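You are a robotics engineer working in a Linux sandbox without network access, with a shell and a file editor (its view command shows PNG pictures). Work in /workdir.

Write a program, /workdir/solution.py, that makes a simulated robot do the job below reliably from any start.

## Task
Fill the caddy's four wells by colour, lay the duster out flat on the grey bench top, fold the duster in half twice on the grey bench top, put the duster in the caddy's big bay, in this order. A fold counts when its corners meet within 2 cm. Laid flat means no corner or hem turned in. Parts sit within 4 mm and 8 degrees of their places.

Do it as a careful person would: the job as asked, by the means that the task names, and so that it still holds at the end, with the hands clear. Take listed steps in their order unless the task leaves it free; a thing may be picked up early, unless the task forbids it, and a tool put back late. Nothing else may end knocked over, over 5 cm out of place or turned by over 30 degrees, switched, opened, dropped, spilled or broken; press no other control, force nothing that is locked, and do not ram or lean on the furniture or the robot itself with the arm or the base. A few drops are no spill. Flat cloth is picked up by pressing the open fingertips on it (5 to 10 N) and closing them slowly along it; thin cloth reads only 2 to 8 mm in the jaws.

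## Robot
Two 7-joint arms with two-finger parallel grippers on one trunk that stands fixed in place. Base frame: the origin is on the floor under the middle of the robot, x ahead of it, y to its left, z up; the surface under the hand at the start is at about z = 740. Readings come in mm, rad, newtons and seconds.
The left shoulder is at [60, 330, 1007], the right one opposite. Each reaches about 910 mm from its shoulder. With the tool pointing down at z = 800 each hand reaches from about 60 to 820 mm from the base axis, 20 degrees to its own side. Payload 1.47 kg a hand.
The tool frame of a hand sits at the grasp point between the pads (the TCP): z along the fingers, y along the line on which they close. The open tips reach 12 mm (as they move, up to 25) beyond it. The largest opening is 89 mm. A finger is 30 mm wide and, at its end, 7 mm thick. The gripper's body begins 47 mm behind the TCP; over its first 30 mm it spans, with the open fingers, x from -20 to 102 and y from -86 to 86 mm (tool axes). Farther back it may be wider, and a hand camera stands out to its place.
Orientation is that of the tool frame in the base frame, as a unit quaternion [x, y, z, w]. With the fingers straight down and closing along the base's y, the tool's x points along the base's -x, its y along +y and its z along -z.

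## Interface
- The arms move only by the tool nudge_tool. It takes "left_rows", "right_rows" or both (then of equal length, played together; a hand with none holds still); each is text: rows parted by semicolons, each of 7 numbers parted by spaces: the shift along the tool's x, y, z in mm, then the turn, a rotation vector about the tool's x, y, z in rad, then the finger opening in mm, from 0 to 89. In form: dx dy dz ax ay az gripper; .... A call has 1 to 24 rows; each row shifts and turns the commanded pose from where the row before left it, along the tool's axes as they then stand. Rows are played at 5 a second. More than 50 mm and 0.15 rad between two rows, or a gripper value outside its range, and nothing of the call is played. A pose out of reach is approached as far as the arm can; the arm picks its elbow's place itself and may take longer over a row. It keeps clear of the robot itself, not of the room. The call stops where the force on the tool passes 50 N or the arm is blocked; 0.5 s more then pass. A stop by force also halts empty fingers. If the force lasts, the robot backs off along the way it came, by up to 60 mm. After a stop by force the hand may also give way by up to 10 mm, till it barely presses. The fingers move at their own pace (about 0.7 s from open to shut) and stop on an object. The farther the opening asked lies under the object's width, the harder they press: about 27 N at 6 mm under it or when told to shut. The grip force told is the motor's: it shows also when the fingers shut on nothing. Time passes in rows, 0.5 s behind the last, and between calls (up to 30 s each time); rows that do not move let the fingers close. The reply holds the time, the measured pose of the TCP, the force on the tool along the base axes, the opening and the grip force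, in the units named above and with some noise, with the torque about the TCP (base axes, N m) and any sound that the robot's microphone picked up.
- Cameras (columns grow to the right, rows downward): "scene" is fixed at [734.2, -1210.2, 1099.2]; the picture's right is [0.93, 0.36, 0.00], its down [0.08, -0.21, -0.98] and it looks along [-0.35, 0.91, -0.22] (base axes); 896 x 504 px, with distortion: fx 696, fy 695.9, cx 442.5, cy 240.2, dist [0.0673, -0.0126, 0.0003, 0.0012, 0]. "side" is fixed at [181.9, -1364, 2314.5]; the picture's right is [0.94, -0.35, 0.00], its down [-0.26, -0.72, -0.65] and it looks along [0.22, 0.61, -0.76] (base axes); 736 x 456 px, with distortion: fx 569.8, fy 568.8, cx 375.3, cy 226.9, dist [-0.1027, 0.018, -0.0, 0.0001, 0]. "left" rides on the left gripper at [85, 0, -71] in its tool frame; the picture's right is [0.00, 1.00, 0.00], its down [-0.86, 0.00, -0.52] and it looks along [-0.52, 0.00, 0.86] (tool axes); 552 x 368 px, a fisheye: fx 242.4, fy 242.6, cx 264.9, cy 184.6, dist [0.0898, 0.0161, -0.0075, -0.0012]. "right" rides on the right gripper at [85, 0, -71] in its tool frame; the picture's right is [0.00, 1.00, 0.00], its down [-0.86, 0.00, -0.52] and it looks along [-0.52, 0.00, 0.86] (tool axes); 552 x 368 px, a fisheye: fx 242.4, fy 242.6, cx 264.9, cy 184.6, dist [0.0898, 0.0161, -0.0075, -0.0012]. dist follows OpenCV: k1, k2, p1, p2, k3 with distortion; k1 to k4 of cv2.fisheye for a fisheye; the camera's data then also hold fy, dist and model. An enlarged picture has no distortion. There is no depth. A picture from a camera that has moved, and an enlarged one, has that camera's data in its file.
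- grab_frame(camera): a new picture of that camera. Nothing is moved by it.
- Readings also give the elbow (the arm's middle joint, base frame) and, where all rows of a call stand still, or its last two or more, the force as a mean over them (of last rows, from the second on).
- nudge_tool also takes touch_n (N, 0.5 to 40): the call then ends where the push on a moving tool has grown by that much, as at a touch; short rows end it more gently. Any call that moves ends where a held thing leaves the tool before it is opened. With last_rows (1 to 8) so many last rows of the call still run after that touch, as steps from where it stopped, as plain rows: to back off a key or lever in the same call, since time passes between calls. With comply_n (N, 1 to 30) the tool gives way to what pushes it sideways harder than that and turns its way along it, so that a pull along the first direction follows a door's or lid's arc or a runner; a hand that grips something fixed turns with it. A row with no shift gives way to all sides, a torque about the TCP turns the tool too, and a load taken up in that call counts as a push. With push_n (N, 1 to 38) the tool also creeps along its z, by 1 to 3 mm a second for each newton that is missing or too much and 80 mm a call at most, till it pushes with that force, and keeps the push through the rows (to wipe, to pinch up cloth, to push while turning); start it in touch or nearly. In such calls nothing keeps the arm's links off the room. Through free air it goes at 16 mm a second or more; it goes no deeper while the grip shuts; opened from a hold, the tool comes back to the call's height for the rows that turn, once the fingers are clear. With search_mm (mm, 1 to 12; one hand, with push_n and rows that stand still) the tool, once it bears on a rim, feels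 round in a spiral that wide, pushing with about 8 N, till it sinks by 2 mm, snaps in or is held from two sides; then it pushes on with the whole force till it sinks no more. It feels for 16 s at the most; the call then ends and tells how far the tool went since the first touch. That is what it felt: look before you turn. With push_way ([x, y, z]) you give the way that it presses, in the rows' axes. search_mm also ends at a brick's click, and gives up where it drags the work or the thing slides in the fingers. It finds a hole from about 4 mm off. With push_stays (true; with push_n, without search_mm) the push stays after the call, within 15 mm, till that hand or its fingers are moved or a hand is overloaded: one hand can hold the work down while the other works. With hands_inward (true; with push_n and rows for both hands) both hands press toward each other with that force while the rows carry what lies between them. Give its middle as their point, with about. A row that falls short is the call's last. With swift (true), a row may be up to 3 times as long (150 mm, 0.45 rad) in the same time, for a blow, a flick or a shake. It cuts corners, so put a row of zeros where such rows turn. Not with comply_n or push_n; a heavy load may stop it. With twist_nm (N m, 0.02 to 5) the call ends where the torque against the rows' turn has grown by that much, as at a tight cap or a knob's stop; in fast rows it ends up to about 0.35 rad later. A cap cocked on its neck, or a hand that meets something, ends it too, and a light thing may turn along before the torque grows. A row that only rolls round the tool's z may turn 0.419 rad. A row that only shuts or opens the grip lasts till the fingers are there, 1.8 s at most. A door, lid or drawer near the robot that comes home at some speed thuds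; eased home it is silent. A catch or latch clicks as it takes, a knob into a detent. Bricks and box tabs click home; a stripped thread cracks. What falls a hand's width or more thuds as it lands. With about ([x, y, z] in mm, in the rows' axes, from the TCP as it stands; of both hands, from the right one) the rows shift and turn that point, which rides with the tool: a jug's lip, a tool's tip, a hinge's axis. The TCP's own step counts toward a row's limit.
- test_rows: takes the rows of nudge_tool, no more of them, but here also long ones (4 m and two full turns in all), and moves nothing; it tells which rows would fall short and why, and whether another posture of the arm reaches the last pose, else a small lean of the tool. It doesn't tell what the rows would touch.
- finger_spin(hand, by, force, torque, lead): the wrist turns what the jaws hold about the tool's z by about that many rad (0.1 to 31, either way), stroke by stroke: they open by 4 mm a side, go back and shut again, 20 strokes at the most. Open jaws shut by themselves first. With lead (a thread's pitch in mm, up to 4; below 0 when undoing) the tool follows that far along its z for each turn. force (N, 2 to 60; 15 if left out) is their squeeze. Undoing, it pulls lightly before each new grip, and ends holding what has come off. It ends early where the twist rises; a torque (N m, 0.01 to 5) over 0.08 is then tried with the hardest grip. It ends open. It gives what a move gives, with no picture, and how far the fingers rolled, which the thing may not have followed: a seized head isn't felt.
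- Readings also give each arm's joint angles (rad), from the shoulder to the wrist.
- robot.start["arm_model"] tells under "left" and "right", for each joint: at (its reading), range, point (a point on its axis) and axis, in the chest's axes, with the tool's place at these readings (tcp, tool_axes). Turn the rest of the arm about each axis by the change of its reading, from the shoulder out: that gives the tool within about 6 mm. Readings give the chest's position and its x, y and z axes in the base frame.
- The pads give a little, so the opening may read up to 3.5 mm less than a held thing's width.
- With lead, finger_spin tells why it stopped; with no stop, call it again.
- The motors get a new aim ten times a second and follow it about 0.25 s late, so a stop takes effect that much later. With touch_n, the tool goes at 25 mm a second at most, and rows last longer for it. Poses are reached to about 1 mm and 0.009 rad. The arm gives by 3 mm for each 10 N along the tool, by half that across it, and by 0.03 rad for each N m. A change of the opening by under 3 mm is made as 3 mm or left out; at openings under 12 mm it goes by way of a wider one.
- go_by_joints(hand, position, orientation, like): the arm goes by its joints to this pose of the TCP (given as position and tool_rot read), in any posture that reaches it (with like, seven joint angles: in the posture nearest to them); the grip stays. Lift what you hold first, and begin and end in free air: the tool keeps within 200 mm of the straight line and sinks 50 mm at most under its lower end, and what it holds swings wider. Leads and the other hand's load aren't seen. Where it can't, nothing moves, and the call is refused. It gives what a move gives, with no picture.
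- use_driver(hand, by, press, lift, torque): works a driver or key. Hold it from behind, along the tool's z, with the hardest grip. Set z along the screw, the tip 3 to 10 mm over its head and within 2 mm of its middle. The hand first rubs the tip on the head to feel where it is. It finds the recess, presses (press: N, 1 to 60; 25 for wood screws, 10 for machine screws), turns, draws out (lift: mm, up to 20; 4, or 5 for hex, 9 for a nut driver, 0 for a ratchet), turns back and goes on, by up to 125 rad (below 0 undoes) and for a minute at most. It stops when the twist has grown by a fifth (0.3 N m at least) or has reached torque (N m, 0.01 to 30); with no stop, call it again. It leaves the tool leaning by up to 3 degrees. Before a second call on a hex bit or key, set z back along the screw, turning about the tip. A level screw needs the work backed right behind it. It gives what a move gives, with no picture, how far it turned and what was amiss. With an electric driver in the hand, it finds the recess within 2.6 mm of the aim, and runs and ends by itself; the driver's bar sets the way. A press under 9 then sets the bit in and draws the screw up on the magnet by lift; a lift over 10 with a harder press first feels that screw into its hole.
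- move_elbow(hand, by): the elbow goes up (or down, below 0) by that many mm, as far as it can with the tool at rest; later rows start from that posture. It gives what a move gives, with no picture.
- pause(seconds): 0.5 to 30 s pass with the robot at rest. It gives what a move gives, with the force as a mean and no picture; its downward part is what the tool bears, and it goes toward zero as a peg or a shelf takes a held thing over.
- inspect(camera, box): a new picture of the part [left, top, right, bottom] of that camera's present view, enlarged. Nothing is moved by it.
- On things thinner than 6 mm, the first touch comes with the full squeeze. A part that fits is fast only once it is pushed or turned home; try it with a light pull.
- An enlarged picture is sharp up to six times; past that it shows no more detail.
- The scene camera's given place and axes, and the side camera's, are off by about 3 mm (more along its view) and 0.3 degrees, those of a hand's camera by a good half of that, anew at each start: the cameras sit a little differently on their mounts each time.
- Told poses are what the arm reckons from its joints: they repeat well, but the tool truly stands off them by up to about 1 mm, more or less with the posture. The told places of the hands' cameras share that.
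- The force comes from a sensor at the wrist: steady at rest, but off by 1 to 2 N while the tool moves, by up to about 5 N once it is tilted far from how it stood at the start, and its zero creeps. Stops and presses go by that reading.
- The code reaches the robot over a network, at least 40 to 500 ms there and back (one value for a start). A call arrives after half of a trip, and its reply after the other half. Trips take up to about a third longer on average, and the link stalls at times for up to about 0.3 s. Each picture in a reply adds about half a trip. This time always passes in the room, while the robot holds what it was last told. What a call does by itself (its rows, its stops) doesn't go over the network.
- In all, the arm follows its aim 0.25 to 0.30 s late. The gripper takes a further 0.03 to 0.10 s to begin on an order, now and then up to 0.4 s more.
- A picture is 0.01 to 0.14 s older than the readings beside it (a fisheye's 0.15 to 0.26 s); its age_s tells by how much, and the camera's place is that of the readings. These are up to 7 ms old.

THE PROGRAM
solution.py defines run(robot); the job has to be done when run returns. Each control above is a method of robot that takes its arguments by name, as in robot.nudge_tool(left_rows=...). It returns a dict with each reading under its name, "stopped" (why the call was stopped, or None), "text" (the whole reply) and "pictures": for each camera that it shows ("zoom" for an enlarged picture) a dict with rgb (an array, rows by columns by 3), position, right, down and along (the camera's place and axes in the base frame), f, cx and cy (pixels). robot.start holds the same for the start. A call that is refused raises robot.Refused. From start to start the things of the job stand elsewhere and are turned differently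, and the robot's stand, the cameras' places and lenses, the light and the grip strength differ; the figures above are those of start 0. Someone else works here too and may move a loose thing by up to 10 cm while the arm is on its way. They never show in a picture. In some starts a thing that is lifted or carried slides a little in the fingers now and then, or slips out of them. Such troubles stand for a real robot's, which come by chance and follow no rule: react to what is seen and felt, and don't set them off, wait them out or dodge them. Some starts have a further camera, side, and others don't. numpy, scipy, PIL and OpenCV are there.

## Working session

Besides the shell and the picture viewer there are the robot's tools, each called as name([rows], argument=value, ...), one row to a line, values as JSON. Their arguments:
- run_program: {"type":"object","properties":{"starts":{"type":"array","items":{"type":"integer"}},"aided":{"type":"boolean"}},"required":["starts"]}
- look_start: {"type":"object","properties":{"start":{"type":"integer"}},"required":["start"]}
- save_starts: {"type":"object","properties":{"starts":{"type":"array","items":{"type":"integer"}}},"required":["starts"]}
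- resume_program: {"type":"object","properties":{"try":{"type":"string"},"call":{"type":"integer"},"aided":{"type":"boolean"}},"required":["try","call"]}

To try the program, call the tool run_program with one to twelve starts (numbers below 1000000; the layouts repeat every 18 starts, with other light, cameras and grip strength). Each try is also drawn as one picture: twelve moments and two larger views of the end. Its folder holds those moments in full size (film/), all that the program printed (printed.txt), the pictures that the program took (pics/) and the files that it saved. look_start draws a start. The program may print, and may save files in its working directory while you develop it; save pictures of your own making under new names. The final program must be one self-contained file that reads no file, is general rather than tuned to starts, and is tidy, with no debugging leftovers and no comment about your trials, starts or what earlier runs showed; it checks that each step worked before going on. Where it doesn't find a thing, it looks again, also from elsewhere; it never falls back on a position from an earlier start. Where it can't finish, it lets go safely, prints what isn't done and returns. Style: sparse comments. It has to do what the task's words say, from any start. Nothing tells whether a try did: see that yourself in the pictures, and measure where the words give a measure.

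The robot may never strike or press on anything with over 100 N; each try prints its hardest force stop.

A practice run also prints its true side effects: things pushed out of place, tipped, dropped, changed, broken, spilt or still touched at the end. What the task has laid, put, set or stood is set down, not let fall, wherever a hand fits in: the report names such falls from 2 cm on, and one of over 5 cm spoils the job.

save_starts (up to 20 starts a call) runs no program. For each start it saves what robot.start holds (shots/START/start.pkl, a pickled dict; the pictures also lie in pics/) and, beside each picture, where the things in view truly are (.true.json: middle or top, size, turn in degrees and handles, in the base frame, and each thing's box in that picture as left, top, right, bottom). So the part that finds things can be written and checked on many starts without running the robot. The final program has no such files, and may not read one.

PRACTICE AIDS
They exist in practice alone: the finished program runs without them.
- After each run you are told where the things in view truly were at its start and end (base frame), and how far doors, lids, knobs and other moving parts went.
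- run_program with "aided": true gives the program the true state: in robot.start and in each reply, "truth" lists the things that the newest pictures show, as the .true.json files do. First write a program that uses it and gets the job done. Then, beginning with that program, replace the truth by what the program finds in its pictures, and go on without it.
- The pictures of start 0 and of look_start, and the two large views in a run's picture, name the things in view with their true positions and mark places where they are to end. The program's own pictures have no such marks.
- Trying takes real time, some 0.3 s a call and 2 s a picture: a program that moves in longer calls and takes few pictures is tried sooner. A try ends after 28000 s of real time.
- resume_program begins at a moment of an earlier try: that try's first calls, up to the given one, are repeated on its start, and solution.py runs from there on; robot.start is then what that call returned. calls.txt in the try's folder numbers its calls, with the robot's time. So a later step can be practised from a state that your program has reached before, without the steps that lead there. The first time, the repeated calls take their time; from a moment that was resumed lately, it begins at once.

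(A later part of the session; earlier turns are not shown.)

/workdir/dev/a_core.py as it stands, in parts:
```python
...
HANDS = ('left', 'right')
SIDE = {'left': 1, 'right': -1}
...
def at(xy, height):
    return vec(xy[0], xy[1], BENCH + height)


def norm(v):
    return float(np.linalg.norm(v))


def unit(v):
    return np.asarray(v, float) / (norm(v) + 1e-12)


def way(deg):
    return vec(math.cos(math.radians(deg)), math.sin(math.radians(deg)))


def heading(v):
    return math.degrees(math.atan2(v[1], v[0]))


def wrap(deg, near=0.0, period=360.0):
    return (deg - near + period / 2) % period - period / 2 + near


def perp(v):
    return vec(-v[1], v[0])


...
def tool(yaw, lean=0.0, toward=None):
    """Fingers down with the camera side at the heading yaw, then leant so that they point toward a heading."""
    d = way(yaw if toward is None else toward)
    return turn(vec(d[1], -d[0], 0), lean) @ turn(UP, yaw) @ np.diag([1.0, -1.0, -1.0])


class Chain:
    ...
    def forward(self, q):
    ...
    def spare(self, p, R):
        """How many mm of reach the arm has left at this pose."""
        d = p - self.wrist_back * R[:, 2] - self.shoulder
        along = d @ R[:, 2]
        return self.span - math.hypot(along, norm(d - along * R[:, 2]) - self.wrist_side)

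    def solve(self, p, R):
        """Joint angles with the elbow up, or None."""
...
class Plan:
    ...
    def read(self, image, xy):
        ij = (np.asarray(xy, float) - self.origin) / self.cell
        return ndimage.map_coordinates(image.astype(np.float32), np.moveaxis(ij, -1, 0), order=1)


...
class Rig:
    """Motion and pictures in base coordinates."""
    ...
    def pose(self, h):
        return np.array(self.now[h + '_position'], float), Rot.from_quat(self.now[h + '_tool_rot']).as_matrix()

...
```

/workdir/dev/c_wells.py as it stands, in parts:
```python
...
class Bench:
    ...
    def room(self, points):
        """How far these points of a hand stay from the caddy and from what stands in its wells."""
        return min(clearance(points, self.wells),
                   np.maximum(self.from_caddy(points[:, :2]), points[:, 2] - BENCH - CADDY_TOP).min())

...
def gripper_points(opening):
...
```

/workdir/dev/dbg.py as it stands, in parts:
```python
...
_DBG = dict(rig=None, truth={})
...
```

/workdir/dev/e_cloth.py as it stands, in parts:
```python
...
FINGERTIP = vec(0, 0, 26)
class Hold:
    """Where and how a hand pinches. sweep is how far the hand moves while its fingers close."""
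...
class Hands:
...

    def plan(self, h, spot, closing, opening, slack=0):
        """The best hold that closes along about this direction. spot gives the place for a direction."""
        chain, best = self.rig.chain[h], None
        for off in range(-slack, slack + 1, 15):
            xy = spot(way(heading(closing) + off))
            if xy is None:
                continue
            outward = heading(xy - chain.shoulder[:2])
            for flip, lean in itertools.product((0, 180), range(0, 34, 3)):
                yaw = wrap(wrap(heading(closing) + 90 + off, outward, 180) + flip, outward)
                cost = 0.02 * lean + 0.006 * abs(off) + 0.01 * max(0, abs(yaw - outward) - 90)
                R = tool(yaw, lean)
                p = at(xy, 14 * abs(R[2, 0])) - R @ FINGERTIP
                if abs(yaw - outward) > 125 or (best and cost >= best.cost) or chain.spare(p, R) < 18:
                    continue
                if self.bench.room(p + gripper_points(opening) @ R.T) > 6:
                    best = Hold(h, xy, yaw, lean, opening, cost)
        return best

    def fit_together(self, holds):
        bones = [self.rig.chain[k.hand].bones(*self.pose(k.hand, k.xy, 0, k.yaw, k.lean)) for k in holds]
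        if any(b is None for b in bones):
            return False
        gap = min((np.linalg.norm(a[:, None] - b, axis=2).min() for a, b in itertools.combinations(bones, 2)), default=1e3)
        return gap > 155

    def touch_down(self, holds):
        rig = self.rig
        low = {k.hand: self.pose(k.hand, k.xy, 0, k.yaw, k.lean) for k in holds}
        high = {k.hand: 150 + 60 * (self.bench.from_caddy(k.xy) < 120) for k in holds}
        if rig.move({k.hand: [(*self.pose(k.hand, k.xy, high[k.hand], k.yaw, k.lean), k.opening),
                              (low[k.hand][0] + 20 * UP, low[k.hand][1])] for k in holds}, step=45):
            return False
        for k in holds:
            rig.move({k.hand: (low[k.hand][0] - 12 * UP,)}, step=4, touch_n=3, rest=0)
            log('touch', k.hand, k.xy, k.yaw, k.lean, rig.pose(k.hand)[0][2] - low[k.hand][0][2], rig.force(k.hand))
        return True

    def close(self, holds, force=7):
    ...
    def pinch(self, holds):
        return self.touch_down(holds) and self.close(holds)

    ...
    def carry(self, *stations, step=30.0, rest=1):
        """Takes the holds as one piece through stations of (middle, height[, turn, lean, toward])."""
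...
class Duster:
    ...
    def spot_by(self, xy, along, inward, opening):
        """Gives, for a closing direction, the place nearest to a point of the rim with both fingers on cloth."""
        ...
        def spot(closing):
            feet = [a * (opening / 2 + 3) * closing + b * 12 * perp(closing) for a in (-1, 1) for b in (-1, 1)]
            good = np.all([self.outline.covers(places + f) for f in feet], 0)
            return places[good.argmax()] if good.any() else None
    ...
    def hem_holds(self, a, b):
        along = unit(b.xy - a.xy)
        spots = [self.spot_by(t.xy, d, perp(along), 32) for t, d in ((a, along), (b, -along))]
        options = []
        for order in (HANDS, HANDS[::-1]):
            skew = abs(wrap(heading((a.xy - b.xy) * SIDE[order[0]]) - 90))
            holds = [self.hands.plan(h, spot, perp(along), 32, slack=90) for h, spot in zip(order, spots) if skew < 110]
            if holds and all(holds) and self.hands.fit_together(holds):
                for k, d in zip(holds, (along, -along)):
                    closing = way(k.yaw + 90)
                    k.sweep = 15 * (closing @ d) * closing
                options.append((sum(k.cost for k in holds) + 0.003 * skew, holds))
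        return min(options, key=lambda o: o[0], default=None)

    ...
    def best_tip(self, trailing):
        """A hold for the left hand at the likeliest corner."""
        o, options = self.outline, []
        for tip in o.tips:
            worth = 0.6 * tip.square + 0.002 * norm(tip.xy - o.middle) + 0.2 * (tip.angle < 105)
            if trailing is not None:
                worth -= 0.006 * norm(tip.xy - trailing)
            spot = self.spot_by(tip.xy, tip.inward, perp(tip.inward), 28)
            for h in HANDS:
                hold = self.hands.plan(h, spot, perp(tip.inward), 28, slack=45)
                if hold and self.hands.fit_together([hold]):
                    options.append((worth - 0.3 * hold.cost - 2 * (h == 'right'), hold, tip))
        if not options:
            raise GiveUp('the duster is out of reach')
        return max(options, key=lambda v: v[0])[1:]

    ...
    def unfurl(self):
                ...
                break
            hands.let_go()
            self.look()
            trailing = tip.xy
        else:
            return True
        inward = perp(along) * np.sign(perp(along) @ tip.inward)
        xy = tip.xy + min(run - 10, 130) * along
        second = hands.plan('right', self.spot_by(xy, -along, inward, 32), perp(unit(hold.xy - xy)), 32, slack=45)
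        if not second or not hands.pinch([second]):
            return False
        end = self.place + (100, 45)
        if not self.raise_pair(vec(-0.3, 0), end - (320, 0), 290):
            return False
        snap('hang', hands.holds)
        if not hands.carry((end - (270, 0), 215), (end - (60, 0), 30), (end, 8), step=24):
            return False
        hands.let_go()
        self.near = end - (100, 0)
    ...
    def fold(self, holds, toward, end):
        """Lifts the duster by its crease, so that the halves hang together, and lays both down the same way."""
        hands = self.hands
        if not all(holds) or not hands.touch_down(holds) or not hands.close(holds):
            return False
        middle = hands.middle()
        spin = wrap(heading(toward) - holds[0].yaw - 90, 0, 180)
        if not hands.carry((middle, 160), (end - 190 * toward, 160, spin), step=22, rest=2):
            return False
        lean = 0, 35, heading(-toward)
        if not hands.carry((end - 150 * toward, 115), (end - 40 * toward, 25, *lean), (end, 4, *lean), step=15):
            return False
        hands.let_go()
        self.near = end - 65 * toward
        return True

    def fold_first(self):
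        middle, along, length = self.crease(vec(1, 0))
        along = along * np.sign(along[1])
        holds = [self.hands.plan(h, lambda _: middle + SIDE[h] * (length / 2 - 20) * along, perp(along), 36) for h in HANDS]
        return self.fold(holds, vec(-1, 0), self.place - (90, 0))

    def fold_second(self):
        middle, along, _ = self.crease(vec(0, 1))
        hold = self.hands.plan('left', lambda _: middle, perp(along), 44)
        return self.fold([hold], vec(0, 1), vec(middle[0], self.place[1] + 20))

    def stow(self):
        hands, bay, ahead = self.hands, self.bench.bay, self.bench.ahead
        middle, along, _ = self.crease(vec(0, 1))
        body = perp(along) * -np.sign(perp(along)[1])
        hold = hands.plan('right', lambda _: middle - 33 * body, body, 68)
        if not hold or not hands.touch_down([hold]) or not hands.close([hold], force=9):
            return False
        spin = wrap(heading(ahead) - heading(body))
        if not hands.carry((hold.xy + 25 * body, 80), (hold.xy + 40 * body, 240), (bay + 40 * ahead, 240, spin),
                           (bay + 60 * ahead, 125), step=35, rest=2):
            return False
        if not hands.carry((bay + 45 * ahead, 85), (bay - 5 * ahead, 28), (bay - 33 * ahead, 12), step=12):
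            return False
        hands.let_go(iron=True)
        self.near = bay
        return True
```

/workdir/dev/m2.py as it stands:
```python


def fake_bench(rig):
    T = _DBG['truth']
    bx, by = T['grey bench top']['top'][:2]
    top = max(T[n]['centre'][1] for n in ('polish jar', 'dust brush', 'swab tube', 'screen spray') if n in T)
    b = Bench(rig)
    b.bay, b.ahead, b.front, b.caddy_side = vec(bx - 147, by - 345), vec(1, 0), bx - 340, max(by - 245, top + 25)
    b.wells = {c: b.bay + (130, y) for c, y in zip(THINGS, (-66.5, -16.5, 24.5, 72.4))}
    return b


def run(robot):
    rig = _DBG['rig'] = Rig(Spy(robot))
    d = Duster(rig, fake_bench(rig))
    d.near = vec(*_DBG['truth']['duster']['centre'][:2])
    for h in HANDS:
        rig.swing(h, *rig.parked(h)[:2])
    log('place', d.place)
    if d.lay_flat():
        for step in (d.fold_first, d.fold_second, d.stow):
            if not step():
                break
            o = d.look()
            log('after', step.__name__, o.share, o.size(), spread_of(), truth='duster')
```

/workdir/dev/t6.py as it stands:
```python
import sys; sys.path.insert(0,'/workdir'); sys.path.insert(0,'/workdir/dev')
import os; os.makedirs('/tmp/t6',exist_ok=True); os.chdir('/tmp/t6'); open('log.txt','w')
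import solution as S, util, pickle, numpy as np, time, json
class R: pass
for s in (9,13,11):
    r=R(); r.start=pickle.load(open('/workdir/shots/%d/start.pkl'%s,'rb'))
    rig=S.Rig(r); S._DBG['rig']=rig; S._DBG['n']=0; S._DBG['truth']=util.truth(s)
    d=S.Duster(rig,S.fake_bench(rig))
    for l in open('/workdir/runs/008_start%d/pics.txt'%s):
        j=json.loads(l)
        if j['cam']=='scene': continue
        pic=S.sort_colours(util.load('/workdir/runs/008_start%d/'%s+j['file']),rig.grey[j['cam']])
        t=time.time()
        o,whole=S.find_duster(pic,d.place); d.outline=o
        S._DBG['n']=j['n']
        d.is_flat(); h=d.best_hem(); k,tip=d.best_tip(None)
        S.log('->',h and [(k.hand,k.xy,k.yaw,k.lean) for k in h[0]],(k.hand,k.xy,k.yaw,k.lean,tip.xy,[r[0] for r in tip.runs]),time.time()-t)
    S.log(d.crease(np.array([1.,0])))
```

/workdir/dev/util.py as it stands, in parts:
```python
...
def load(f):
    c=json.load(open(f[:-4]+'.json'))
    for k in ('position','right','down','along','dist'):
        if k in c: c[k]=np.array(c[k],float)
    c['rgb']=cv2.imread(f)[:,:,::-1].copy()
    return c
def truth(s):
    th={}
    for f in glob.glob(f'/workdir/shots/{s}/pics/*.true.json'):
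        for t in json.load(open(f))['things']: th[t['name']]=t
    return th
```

```bash
cd /workdir/dev; cat > t7.py <<'EOF'
exec(open('t6.py').read().split('for s in')[0])
r=R(); r.start=pickle.load(open('/workdir/shots/9/start.pkl','rb'))
rig=S.Rig(r); S._DBG['rig']=rig; S._DBG['n']=0; S._DBG['truth']=util.truth(9)
d=S.Duster(rig,S.fake_bench(rig)); v=S.vec
for h,xy in (('left',v(440,230)),('right',v(430,-20))):
    k=d.hands.plan(h,lambda _:xy,v(1,0),32,slack=90); print(vars(k))
    p,Rm=d.hands.pose(h,k.xy,0,k.yaw,k.lean); q=rig.chain[h].solve(p,Rm); print(q, rig.chain[h].lo, rig.chain[h].hi)
    if q is not None: print(rig.chain[h].forward(q)[2])
EOF
python3 t7.py
```

```text
{'hand': 'left', 'xy': array([440., 230.]), 'yaw': -90.0, 'lean': 0, 'opening': 32, 'cost': 0.0, 'sweep': array([0., 0.])}
[ 0.2  0.2  0.   2.5 -0.   0.4 -1.3] [-3.1 -2.  -3.1 -0.1 -3.1 -1.7 -3.1] [3.1 2.1 3.1 3.2 3.1 3.1 3.1]
[[  60.2  330.1 1007.1]
 [  60.2  330.1 1007.1]
 [ 105.7  318.9 1296.4]
 [ 155.7  305.8 1288. ]
 [ 366.6  249.6 1012.8]
 [ 366.6  249.6 1012.8]
 [ 440.   229.9  915.8]]
{'hand': 'right', 'xy': array([430., -20.]), 'yaw': 90.0, 'lean': 0, 'opening': 32, 'cost': 0.0, 'sweep': array([0., 0.])}
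[ 0.7  0.4  0.   2.2 -0.   0.6 -0.9] [-3.1 -2.  -3.1 -0.1 -3.1 -1.7 -3.1] [3.1 2.1 3.1 3.2 3.1 3.1 3.1]
[[  60.  -329.9 1007.1]
 [  60.  -329.9 1007.1]
 [ 143.7 -261.4 1279.4]
 [ 181.2 -230.  1260. ]
 [ 372.   -69.1 1013. ]
 [ 372.   -69.1 1013. ]
 [ 430.   -20.   915.9]]
```

```bash
cd /workdir/dev; python3 - <<'EOF'
s=open('/workdir/dev/e_cloth.py').read()
a=s.index("    def plan(self, h, spot"); b=s.index("    def touch_down")
s=s[:a]+'''    def options(self, h, spot, closing, opening, slack=0, spin=0.0):
        """Holds that close along about this direction. spot gives the place for a direction; spin is a turn to come."""
        chain, found = self.rig.chain[h], []
        for off in range(-slack, slack + 1, 15):
            xy = spot(way(heading(closing) + off))
            if xy is None:
                continue
            outward = heading(xy - chain.shoulder[:2])
            for flip in (90, -90):
                yaw = wrap(heading(closing) + off + flip, outward)
                twist = max(abs(yaw - outward), abs(yaw + spin - outward))
                for lean in range(0, 34 * (twist < 145), 3):
                    R = tool(yaw, lean, yaw + 180 * (abs(yaw - outward) > 90))
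                    p = at(xy, 14 * abs(R[2, 0])) - R @ FINGERTIP
                    if chain.spare(p, R) > 18 and self.bench.room(p + gripper_points(opening) @ R.T) > 6:
                        cost = 0.02 * lean + 0.006 * abs(off) + 0.002 * max(0, twist - 90)
                        found.append(Hold(h, xy, yaw, lean * (1 if abs(yaw - outward) <= 90 else -1), opening, cost))
                        break
        return found

    def choose(self, *options):
        """The cheapest choice of one hold per hand that the arms can take together."""
        choices = sorted(itertools.product(*options), key=lambda holds: sum(k.cost for k in holds))
        for holds in choices[:12]:
            bones = [self.rig.chain[k.hand].bones(*self.pose(k.hand, k.xy, 0, k.yaw, k.lean)) for k in holds]
            if all(b is not None for b in bones) and (
                    len(bones) == 1 or np.linalg.norm(bones[0][:, None] - bones[1], axis=2).min() > 155):
                return list(holds)
        return None

'''+s[b:]
s=s.replace('''            skew = abs(wrap(heading((a.xy - b.xy) * SIDE[order[0]]) - 90))
            holds = [self.hands.plan(h, spot, perp(along), 32, slack=90) for h, spot in zip(order, spots) if skew < 110]
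            if holds and all(holds) and self.hands.fit_together(holds):
''','''            spin = wrap(90 - heading((a.xy - b.xy) * SIDE[order[0]]))
            holds = abs(spin) < 110 and self.hands.choose(
                *[self.hands.options(h, spot, perp(along), 32, 90, spin) for h, spot in zip(order, spots)])
            if holds:
''').replace("0.003 * skew","0.003 * abs(spin)")
s=s.replace('''                hold = self.hands.plan(h, spot, perp(tip.inward), 28, slack=45)
                if hold and self.hands.fit_together([hold]):
''','''                for hold in self.hands.choose(self.hands.options(h, spot, perp(tip.inward), 28, 45)) or []:
''')
s=s.replace('''        second = hands.plan('right', self.spot_by(xy, -along, inward, 32), perp(unit(hold.xy - xy)), 32, slack=45)
        if not second or not hands.pinch([second]):
''','''        second = hands.choose(hands.options('right', self.spot_by(xy, -along, inward, 32), perp(hold.xy - xy), 32, 45))
        if not second or not hands.pinch(second):
''')
s=s.replace("if not all(holds) or not hands.touch_down","if not holds or not hands.touch_down")
s=s.replace('''        holds = [self.hands.plan(h, lambda _: middle + SIDE[h] * (length / 2 - 20) * along, perp(along), 36) for h in HANDS]
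''','''        holds = self.hands.choose(*[
            self.hands.options(h, lambda _: middle + SIDE[h] * (length / 2 - 20) * along, perp(along), 36) for h in HANDS])
''')
s=s.replace('''        hold = self.hands.plan('left', lambda _: middle, perp(along), 44)
        return self.fold([hold],''','''        holds = self.hands.choose(self.hands.options('left', lambda _: middle, perp(along), 44))
        return self.fold(holds,''')
s=s.replace('''        hold = hands.plan('right', lambda _: middle - 33 * body, body, 68)
        if not hold or not hands.touch_down([hold]) or not hands.close([hold], force=9):
            return False
        spin = wrap(heading(ahead) - heading(body))
        if not hands.carry((hold.xy + 25 * body, 80), (hold.xy + 40 * body, 240), (bay''','''        spin = wrap(heading(ahead) - heading(body))
        holds = hands.choose(hands.options('right', lambda _: middle - 33 * body, body, 68, 0, spin))
        if not holds or not hands.touch_down(holds) or not hands.close(holds, force=9):
            return False
        if not hands.carry((middle, 80), (middle + 10 * body, 240), (bay''')
open('/workdir/dev/e_cloth.py','w').write(s)
EOF
./mk.sh a_core.py dbg.py b_see.py c_wells.py d_outline.py e_cloth.py m2.py; python3 t6.py; sed 's/| TRUE.*//; s/ 0s [0-9]*w//' /tmp/t6/log.txt | sed -n '9,14p;40,70p'
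```

```text
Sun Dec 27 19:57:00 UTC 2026
[39] flat? 0.92 (281.1 269.6 274.4 286.4) ((91 3) (105 4) (80 6) (95 2)) 
[39]   hem [419.7 -41.3] [707.2 -34.9] 287.6 0.94 0.41 15.1 1.49 None
[39]   hem [707.2 -34.9] [709.8 228.9] 263.8 0.41 0.61 3.19 0.91 0.02
[39]   hem [709.8 228.9] [433.5 245.4] 276.7 0.61 0.83 7.88 1.67 1.22
[39]   hem [433.5 245.4] [419.7 -41.3] 287.1 0.83 0.94 6.06 2.39 0.04
[39] -> ((left [450.9 232.6] 87.2 0) (right [438.2 -30.2] 87.2 0)) (left [439.  -23.9] 42.1 0 [419.7 -41.3] (298.0 262.0)) 0.33
[42] -> ((left [542.8 154.3] -63.6 0) (right [640.3 -42.1] -63.6 0)) (left [637.3 -33.9] -106.2 0 [629.5 -60.8] (244.0 176.0)) 0.15
[54] flat? 0.80 (280.7 244.4 284.6 239.2) ((84 5) (105 1) (88 4) (97 1)) 
[54]   hem [514.   -6.1] [796.  -13.7] 282.2 0.80 0.39 11.8 1.22 None
[54]   hem [796.  -13.7] [801.3 229.3] 243.1 0.39 0.89 2.96 1.04 1.02
[54]   hem [801.3 229.3] [515.2 231.9] 286.1 0.89 0.78 5.38 2.20 None
[54]   hem [515.2 231.9] [514.   -6.1] 238.0 0.78 0.80 5.54 1.56 0.03
[54] -> ((left [533.2 219.8] 89.7 0) (right [530.1   9.8] 89.7 0)) (left [783.  210.8] 40.9 9 [801.3 229.3] (232.0 286.0)) 0.32
[54] ([655.2 111.1] [-0. -1.] 247.6)
[4] flat? 0.21 (205.7 77.6 203.8 66.2) ((126 10) (88 3) (164 13) (98 13)) 
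[4] -> None (left [506.1 118.1] -107.7 0 [500.   92.7] (38.0 90.0)) 0.13
[13] flat? 0.36 (154.4 191.2 131.7 209.0) ((109 2) (102 1) (116 5) (118 2)) 
[13] -> None (left [633.6  93. ] -44.3 0 [653.6  73.5] (46.0 78.0)) 0.14
[25] flat? 0.38 (216.7 189.6 142.8 211.3) ((75 9) (89 4) (88 3) (120 7)) 
[25] -> None (left [495.8 -44.6] 21.0 0 [471.6 -53.9] (44.0 46.0)) 0.13
[34] flat? 0.41 (191.3 177.5 112.1 255.8) ((109 2) (70 6) (119 4) (89 2)) 
[34]   hem [584.8 272.2] [499.7  35. ] 252.0 0.81 0.26 20.3 0.63 0.08
[34] -> ((left [609.6 252.6] 70.3 0) (right [520.7  40.2] 70.3 0)) (left [610.3 252.9] -37.0 0 [584.8 272.2] (58.0 42.0)) 0.17
[46] flat? 0.50 (261.5 202.8 203.0 114.3) ((142 3) (136 1) (91 1) (120 5)) 
[46]   hem [546.7 -98.5] [701.9  87.9] 242.5 0.00 0.96 3.10 0.38 0.16
[46]   hem [469.  156.3] [476.7 -99.9] 256.4 0.39 0.08 14.0 -0.04 None
[46] -> ((right [537.8 -78. ] 50.2 0) (left [679.1  88.7] 50.2 0)) (left [674.1  84.5] 7.00 0 [701.9  87.9] (244.0 146.0)) 0.14
[58] flat? 0.94 (263.7 266.9 281.0 289.8) ((94 2) (138 2) (100 1) (91 4)) 
[58]   hem [ 470.7 -129.3] [ 716.5 -129.2] 245.8 0.88 0.00 3.36 0.34 None
[58]   hem [753.4 157.6] [472.6 159. ] 280.8 0.65 0.88 5.60 1.87 1.14
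[58]   hem [472.6 159. ] [ 470.7 -129.3] 288.4 0.88 0.88 3.80 2.41 0.05
[58] -> ((left [490.5 146.9] 89.6 0) (right [ 488.8 -117.5] 89.6 0)) (left [ 488.9 -110.8] -134.5 0 [ 470.7 -129.3] (284.0 252.0)) 0.33
[58] ([613.9  15.3] [-0. -1.] 293.2)
```

run_program(starts=[0,3,9,10,11,12,13,15], aided=true)

```text
start 0: the program ran to its end; ended at 580 s after 203 calls; force stops 0; side effects: none; picture: runs/013_start0/film.png
truly, at the start (base frame, mm): screen spray middle [337.0, -456.0, 800.0], turned 122.0 degrees; swab tube middle [368.0, -121.0, 789.0], turned -180.0 degrees; dust brush middle [317.0, -123.0, 790.0], turned -99.0 degrees; polish jar middle [344.0, -540.0, 768.0], turned 64.0 degrees; duster middle [518.0, 184.0, 758.0], its own corners [[518.0, 269.0, 756.0], [561.0, 202.0, 741.0], [414.0, 86.0, 741.0], [501.0, 249.0, 751.0]], 25% lying open; grey bench top top [635.0, -30.0, 740.0], turned -90.0 degrees; caddy's big bay top [488.0, -375.0, 744.0], turned -90.0 degrees; cleaning caddy middle [520.0, -375.0, 755.0], turned -90.0 degrees; scrap tray middle [475.0, -748.0, 752.0], turned 0.0 degrees
truly, at the end (base frame, mm): screen spray middle [337.0, -456.0, 800.0], turned 122.0 degrees; swab tube middle [368.0, -121.0, 789.0], turned -180.0 degrees; dust brush middle [317.0, -123.0, 790.0], turned -99.0 degrees; polish jar middle [344.0, -540.0, 768.0], turned 64.0 degrees; duster middle [507.0, 341.0, 751.0], its own corners [[553.0, 182.0, 754.0], [459.0, 311.0, 741.0], [496.0, 375.0, 754.0], [451.0, 316.0, 741.0]], 36% lying open; grey bench top top [635.0, -30.0, 740.0], turned -90.0 degrees; caddy's big bay top [488.0, -375.0, 744.0], turned -90.0 degrees; cleaning caddy middle [520.0, -375.0, 755.0], turned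 -90.0 degrees

start 3: the program ran to its end; ended at 267 s after 110 calls; force stops 0; side effects: none; picture: runs/013_start3/film.png
truly, at the start (base frame, mm): screen spray middle [540.0, -475.0, 800.0], turned -111.0 degrees; swab tube middle [541.0, -168.0, 789.0], turned 96.0 degrees; dust brush middle [439.0, -160.0, 790.0], turned -111.0 degrees; polish jar middle [446.0, -286.0, 768.0], turned -95.0 degrees; duster middle [620.0, 327.0, 763.0], its own corners [[626.0, 426.0, 746.0], [672.0, 351.0, 743.0], [528.0, 239.0, 741.0], [592.0, 375.0, 781.0]], 17% lying open; grey bench top top [735.0, 20.0, 740.0], turned -90.0 degrees; caddy's big bay top [588.0, -325.0, 744.0], turned -90.0 degrees; cleaning caddy middle [620.0, -325.0, 755.0], turned -90.0 degrees
truly, at the end (base frame, mm): screen spray middle [540.0, -475.0, 800.0], turned -111.0 degrees; swab tube middle [541.0, -168.0, 789.0], turned 96.0 degrees; dust brush middle [439.0, -160.0, 790.0], turned -111.0 degrees; polish jar middle [446.0, -286.0, 768.0], turned -95.0 degrees; duster middle [531.0, 260.0, 753.0], its own corners [[549.0, 246.0, 752.0], [574.0, 390.0, 741.0], [601.0, 173.0, 743.0], [530.0, 90.0, 747.0]], 37% lying open; grey bench top top [735.0, 20.0, 740.0], turned -90.0 degrees; caddy's big bay top [588.0, -325.0, 744.0], turned -90.0 degrees; cleaning caddy middle [620.0, -325.0, 755.0], turned -90.0 degrees

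start 9: the program ran to its end; ended at 335 s after 120 calls; force stops 0; side effects: pressed on wallx- with the arm or base; picture: runs/013_start9/film.png
truly, at the start (base frame, mm): screen spray middle [447.0, -119.0, 800.0], turned 83.0 degrees; swab tube middle [594.0, -116.0, 789.0], turned 49.0 degrees; dust brush middle [509.0, -175.0, 790.0], turned -83.0 degrees; polish jar middle [435.0, -305.0, 768.0], turned 42.0 degrees; duster middle [614.0, 326.0, 761.0], its own corners [[638.0, 425.0, 741.0], [677.0, 342.0, 750.0], [513.0, 245.0, 741.0], [598.0, 388.0, 741.0]], 24% lying open; grey bench top top [735.0, 20.0, 740.0], turned -90.0 degrees; caddy's big bay top [588.0, -325.0, 744.0], turned -90.0 degrees; cleaning caddy middle [620.0, -325.0, 755.0], turned -90.0 degrees
truly, at the end (base frame, mm): screen spray middle [447.0, -119.0, 800.0], turned 83.0 degrees; swab tube middle [594.0, -116.0, 789.0], turned 49.0 degrees; dust brush middle [509.0, -175.0, 790.0], turned -83.0 degrees; polish jar middle [435.0, -305.0, 768.0], turned 42.0 degrees; duster middle [581.0, 114.0, 742.0], its own corners [[440.0, -40.0, 741.0], [433.0, 248.0, 750.0], [724.0, 267.0, 745.0], [725.0, -20.0, 741.0]], 97% lying open; grey bench top top [735.0, 20.0, 740.0], turned -90.0 degrees; caddy's big bay top [588.0, -325.0, 744.0], turned -90.0 degrees; phone case carton middle [995.0, 190.0, 775.0], turned -93.0 degrees; screen film carton middle [985.0, 440.0, 795.0], turned -86.0 degrees; cleaning caddy middle [620.0, -325.0, 755.0], turned -90.0 degrees

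start 10: the program ran to its end; ended at 394 s after 151 calls; force stops 0; side effects: none; picture: runs/013_start10/film.png
truly, at the start (base frame, mm): screen spray middle [465.0, -185.0, 800.0], turned 169.0 degrees; swab tube middle [502.0, -354.0, 789.0], turned -119.0 degrees; dust brush middle [549.0, -124.0, 790.0], turned -59.0 degrees; polish jar middle [514.0, -554.0, 768.0], turned -10.0 degrees; duster middle [594.0, 250.0, 761.0], its own corners [[607.0, 351.0, 741.0], [644.0, 279.0, 748.0], [522.0, 130.0, 741.0], [567.0, 310.0, 741.0]], 25% lying open; grey bench top top [785.0, -30.0, 740.0], turned -90.0 degrees; caddy's big bay top [638.0, -375.0, 744.0], turned -90.0 degrees
truly, at the end (base frame, mm): screen spray middle [465.0, -185.0, 800.0], turned 169.0 degrees; swab tube middle [502.0, -354.0, 789.0], turned -119.0 degrees; dust brush middle [549.0, -124.0, 790.0], turned -59.0 degrees; polish jar middle [514.0, -554.0, 768.0], turned -10.0 degrees; duster middle [576.0, 181.0, 744.0], its own corners [[485.0, 23.0, 752.0], [733.0, 83.0, 742.0], [697.0, 223.0, 744.0], [560.0, 250.0, 767.0]], 66% lying open; grey bench top top [785.0, -30.0, 740.0], turned -90.0 degrees; caddy's big bay top [638.0, -375.0, 744.0], turned -90.0 degrees

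start 11: the program ran to its end; ended at 414 s after 129 calls; force stops 0; side effects: none; picture: runs/013_start11/film.png
truly, at the start (base frame, mm): screen spray middle [487.0, -485.0, 800.0], turned -165.0 degrees; swab tube middle [643.0, -188.0, 789.0], turned 140.0 degrees; dust brush middle [526.0, -213.0, 790.0], turned -86.0 degrees; polish jar middle [479.0, -413.0, 768.0], turned 139.0 degrees; duster middle [584.0, 215.0, 759.0], its own corners [[616.0, 315.0, 741.0], [649.0, 229.0, 750.0], [478.0, 126.0, 741.0], [556.0, 257.0, 741.0]], 23% lying open; grey bench top top [785.0, -30.0, 740.0], turned -90.0 degrees; caddy's big bay top [639.0, -375.0, 744.0], turned -90.0 degrees
truly, at the end (base frame, mm): screen spray middle [487.0, -485.0, 800.0], turned -165.0 degrees; swab tube middle [643.0, -188.0, 789.0], turned 140.0 degrees; dust brush middle [526.0, -213.0, 790.0], turned -86.0 degrees; polish jar middle [479.0, -413.0, 768.0], turned 139.0 degrees; duster middle [591.0, 72.0, 743.0], its own corners [[457.0, -81.0, 741.0], [447.0, 204.0, 742.0], [700.0, 230.0, 742.0], [697.0, -62.0, 741.0]], 89% lying open; grey bench top top [785.0, -30.0, 740.0], turned -90.0 degrees; caddy's big bay top [639.0, -375.0, 744.0], turned -90.0 degrees; cleaning caddy middle [670.0, -375.0, 755.0], turned -90.0 degrees

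start 12: the program ran to its end; ended at 513 s after 221 calls; force stops 0; side effects: none; picture: runs/013_start12/film.png
truly, at the start (base frame, mm): screen spray middle [345.0, -435.0, 800.0], turned 48.0 degrees; swab tube middle [496.0, -212.0, 789.0], turned 26.0 degrees; dust brush middle [439.0, -211.0, 790.0], turned -104.0 degrees; polish jar middle [330.0, -308.0, 768.0], turned -120.0 degrees; duster middle [422.0, 200.0, 760.0], its own corners [[383.0, 289.0, 742.0], [459.0, 245.0, 747.0], [390.0, 74.0, 741.0], [375.0, 252.0, 750.0]], 25% lying open; grey bench top top [635.0, -30.0, 740.0], turned -90.0 degrees; caddy's big bay top [488.0, -375.0, 744.0], turned -90.0 degrees; cleaning caddy middle [520.0, -375.0, 755.0], turned -90.0 degrees
truly, at the end (base frame, mm): screen spray middle [345.0, -435.0, 800.0], turned 48.0 degrees; swab tube middle [496.0, -212.0, 789.0], turned 26.0 degrees; dust brush middle [439.0, -211.0, 790.0], turned -104.0 degrees; polish jar middle [330.0, -308.0, 768.0], turned -120.0 degrees; duster middle [468.0, 306.0, 749.0], its own corners [[426.0, 134.0, 753.0], [601.0, 349.0, 751.0], [469.0, 327.0, 761.0], [465.0, 207.0, 750.0]], 42% lying open; grey bench top top [635.0, -30.0, 740.0], turned -90.0 degrees; caddy's big bay top [488.0, -375.0, 744.0], turned -90.0 degrees; cleaning caddy middle [520.0, -375.0, 755.0], turned -90.0 degrees

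start 13: the program ran to its end; ended at 437 s after 169 calls; force stops 0; side effects: none; picture: runs/013_start13/film.png
truly, at the start (base frame, mm): screen spray middle [589.0, -520.0, 800.0], turned 28.0 degrees; swab tube middle [632.0, -117.0, 789.0], turned -12.0 degrees; dust brush middle [565.0, -237.0, 790.0], turned -67.0 degrees; polish jar middle [535.0, -336.0, 768.0], turned -91.0 degrees; duster middle [706.0, 189.0, 761.0], its own corners [[664.0, 274.0, 741.0], [744.0, 245.0, 750.0], [690.0, 51.0, 741.0], [653.0, 231.0, 741.0]], 25% lying open; grey bench top top [835.0, -30.0, 740.0], turned -90.0 degrees; caddy's big bay top [688.0, -375.0, 744.0], turned -90.0 degrees
truly, at the end (base frame, mm): screen spray middle [589.0, -520.0, 800.0], turned 28.0 degrees; swab tube middle [632.0, -117.0, 789.0], turned -12.0 degrees; dust brush middle [565.0, -237.0, 790.0], turned -67.0 degrees; polish jar middle [535.0, -336.0, 768.0], turned -91.0 degrees; duster middle [630.0, 332.0, 749.0], its own corners [[652.0, 178.0, 747.0], [655.0, 214.0, 743.0], [613.0, 369.0, 769.0], [642.0, 288.0, 745.0]], 32% lying open; grey bench top top [835.0, -30.0, 740.0], turned -90.0 degrees; caddy's big bay top [688.0, -375.0, 744.0], turned -90.0 degrees

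start 15: the program ran to its end; ended at 314 s after 122 calls; force stops 0; side effects: none; picture: runs/013_start15/film.png
truly, at the start (base frame, mm): screen spray middle [488.0, -541.0, 800.0], turned 26.0 degrees; swab tube middle [562.0, -182.0, 789.0], turned -115.0 degrees; dust brush middle [593.0, -109.0, 790.0], turned -73.0 degrees; polish jar middle [537.0, -101.0, 768.0], turned 7.0 degrees; duster middle [681.0, 301.0, 763.0], its own corners [[687.0, 413.0, 745.0], [737.0, 333.0, 745.0], [617.0, 189.0, 741.0], [641.0, 355.0, 741.0]], 25% lying open; grey bench top top [785.0, 20.0, 740.0], turned -90.0 degrees; caddy's big bay top [638.0, -325.0, 744.0], turned -90.0 degrees; cleaning caddy middle [670.0, -325.0, 755.0], turned -90.0 degrees
truly, at the end (base frame, mm): screen spray middle [488.0, -541.0, 800.0], turned 26.0 degrees; swab tube middle [562.0, -182.0, 789.0], turned -115.0 degrees; dust brush middle [593.0, -109.0, 790.0], turned -73.0 degrees; polish jar middle [537.0, -101.0, 768.0], turned 7.0 degrees; duster middle [602.0, 200.0, 753.0], its own corners [[590.0, 161.0, 747.0], [589.0, 170.0, 741.0], [650.0, 147.0, 741.0], [602.0, 175.0, 760.0]], 20% lying open; grey bench top top [785.0, 20.0, 740.0], turned -90.0 degrees; caddy's big bay top [638.0, -325.0, 744.0], turned -90.0 degrees
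```

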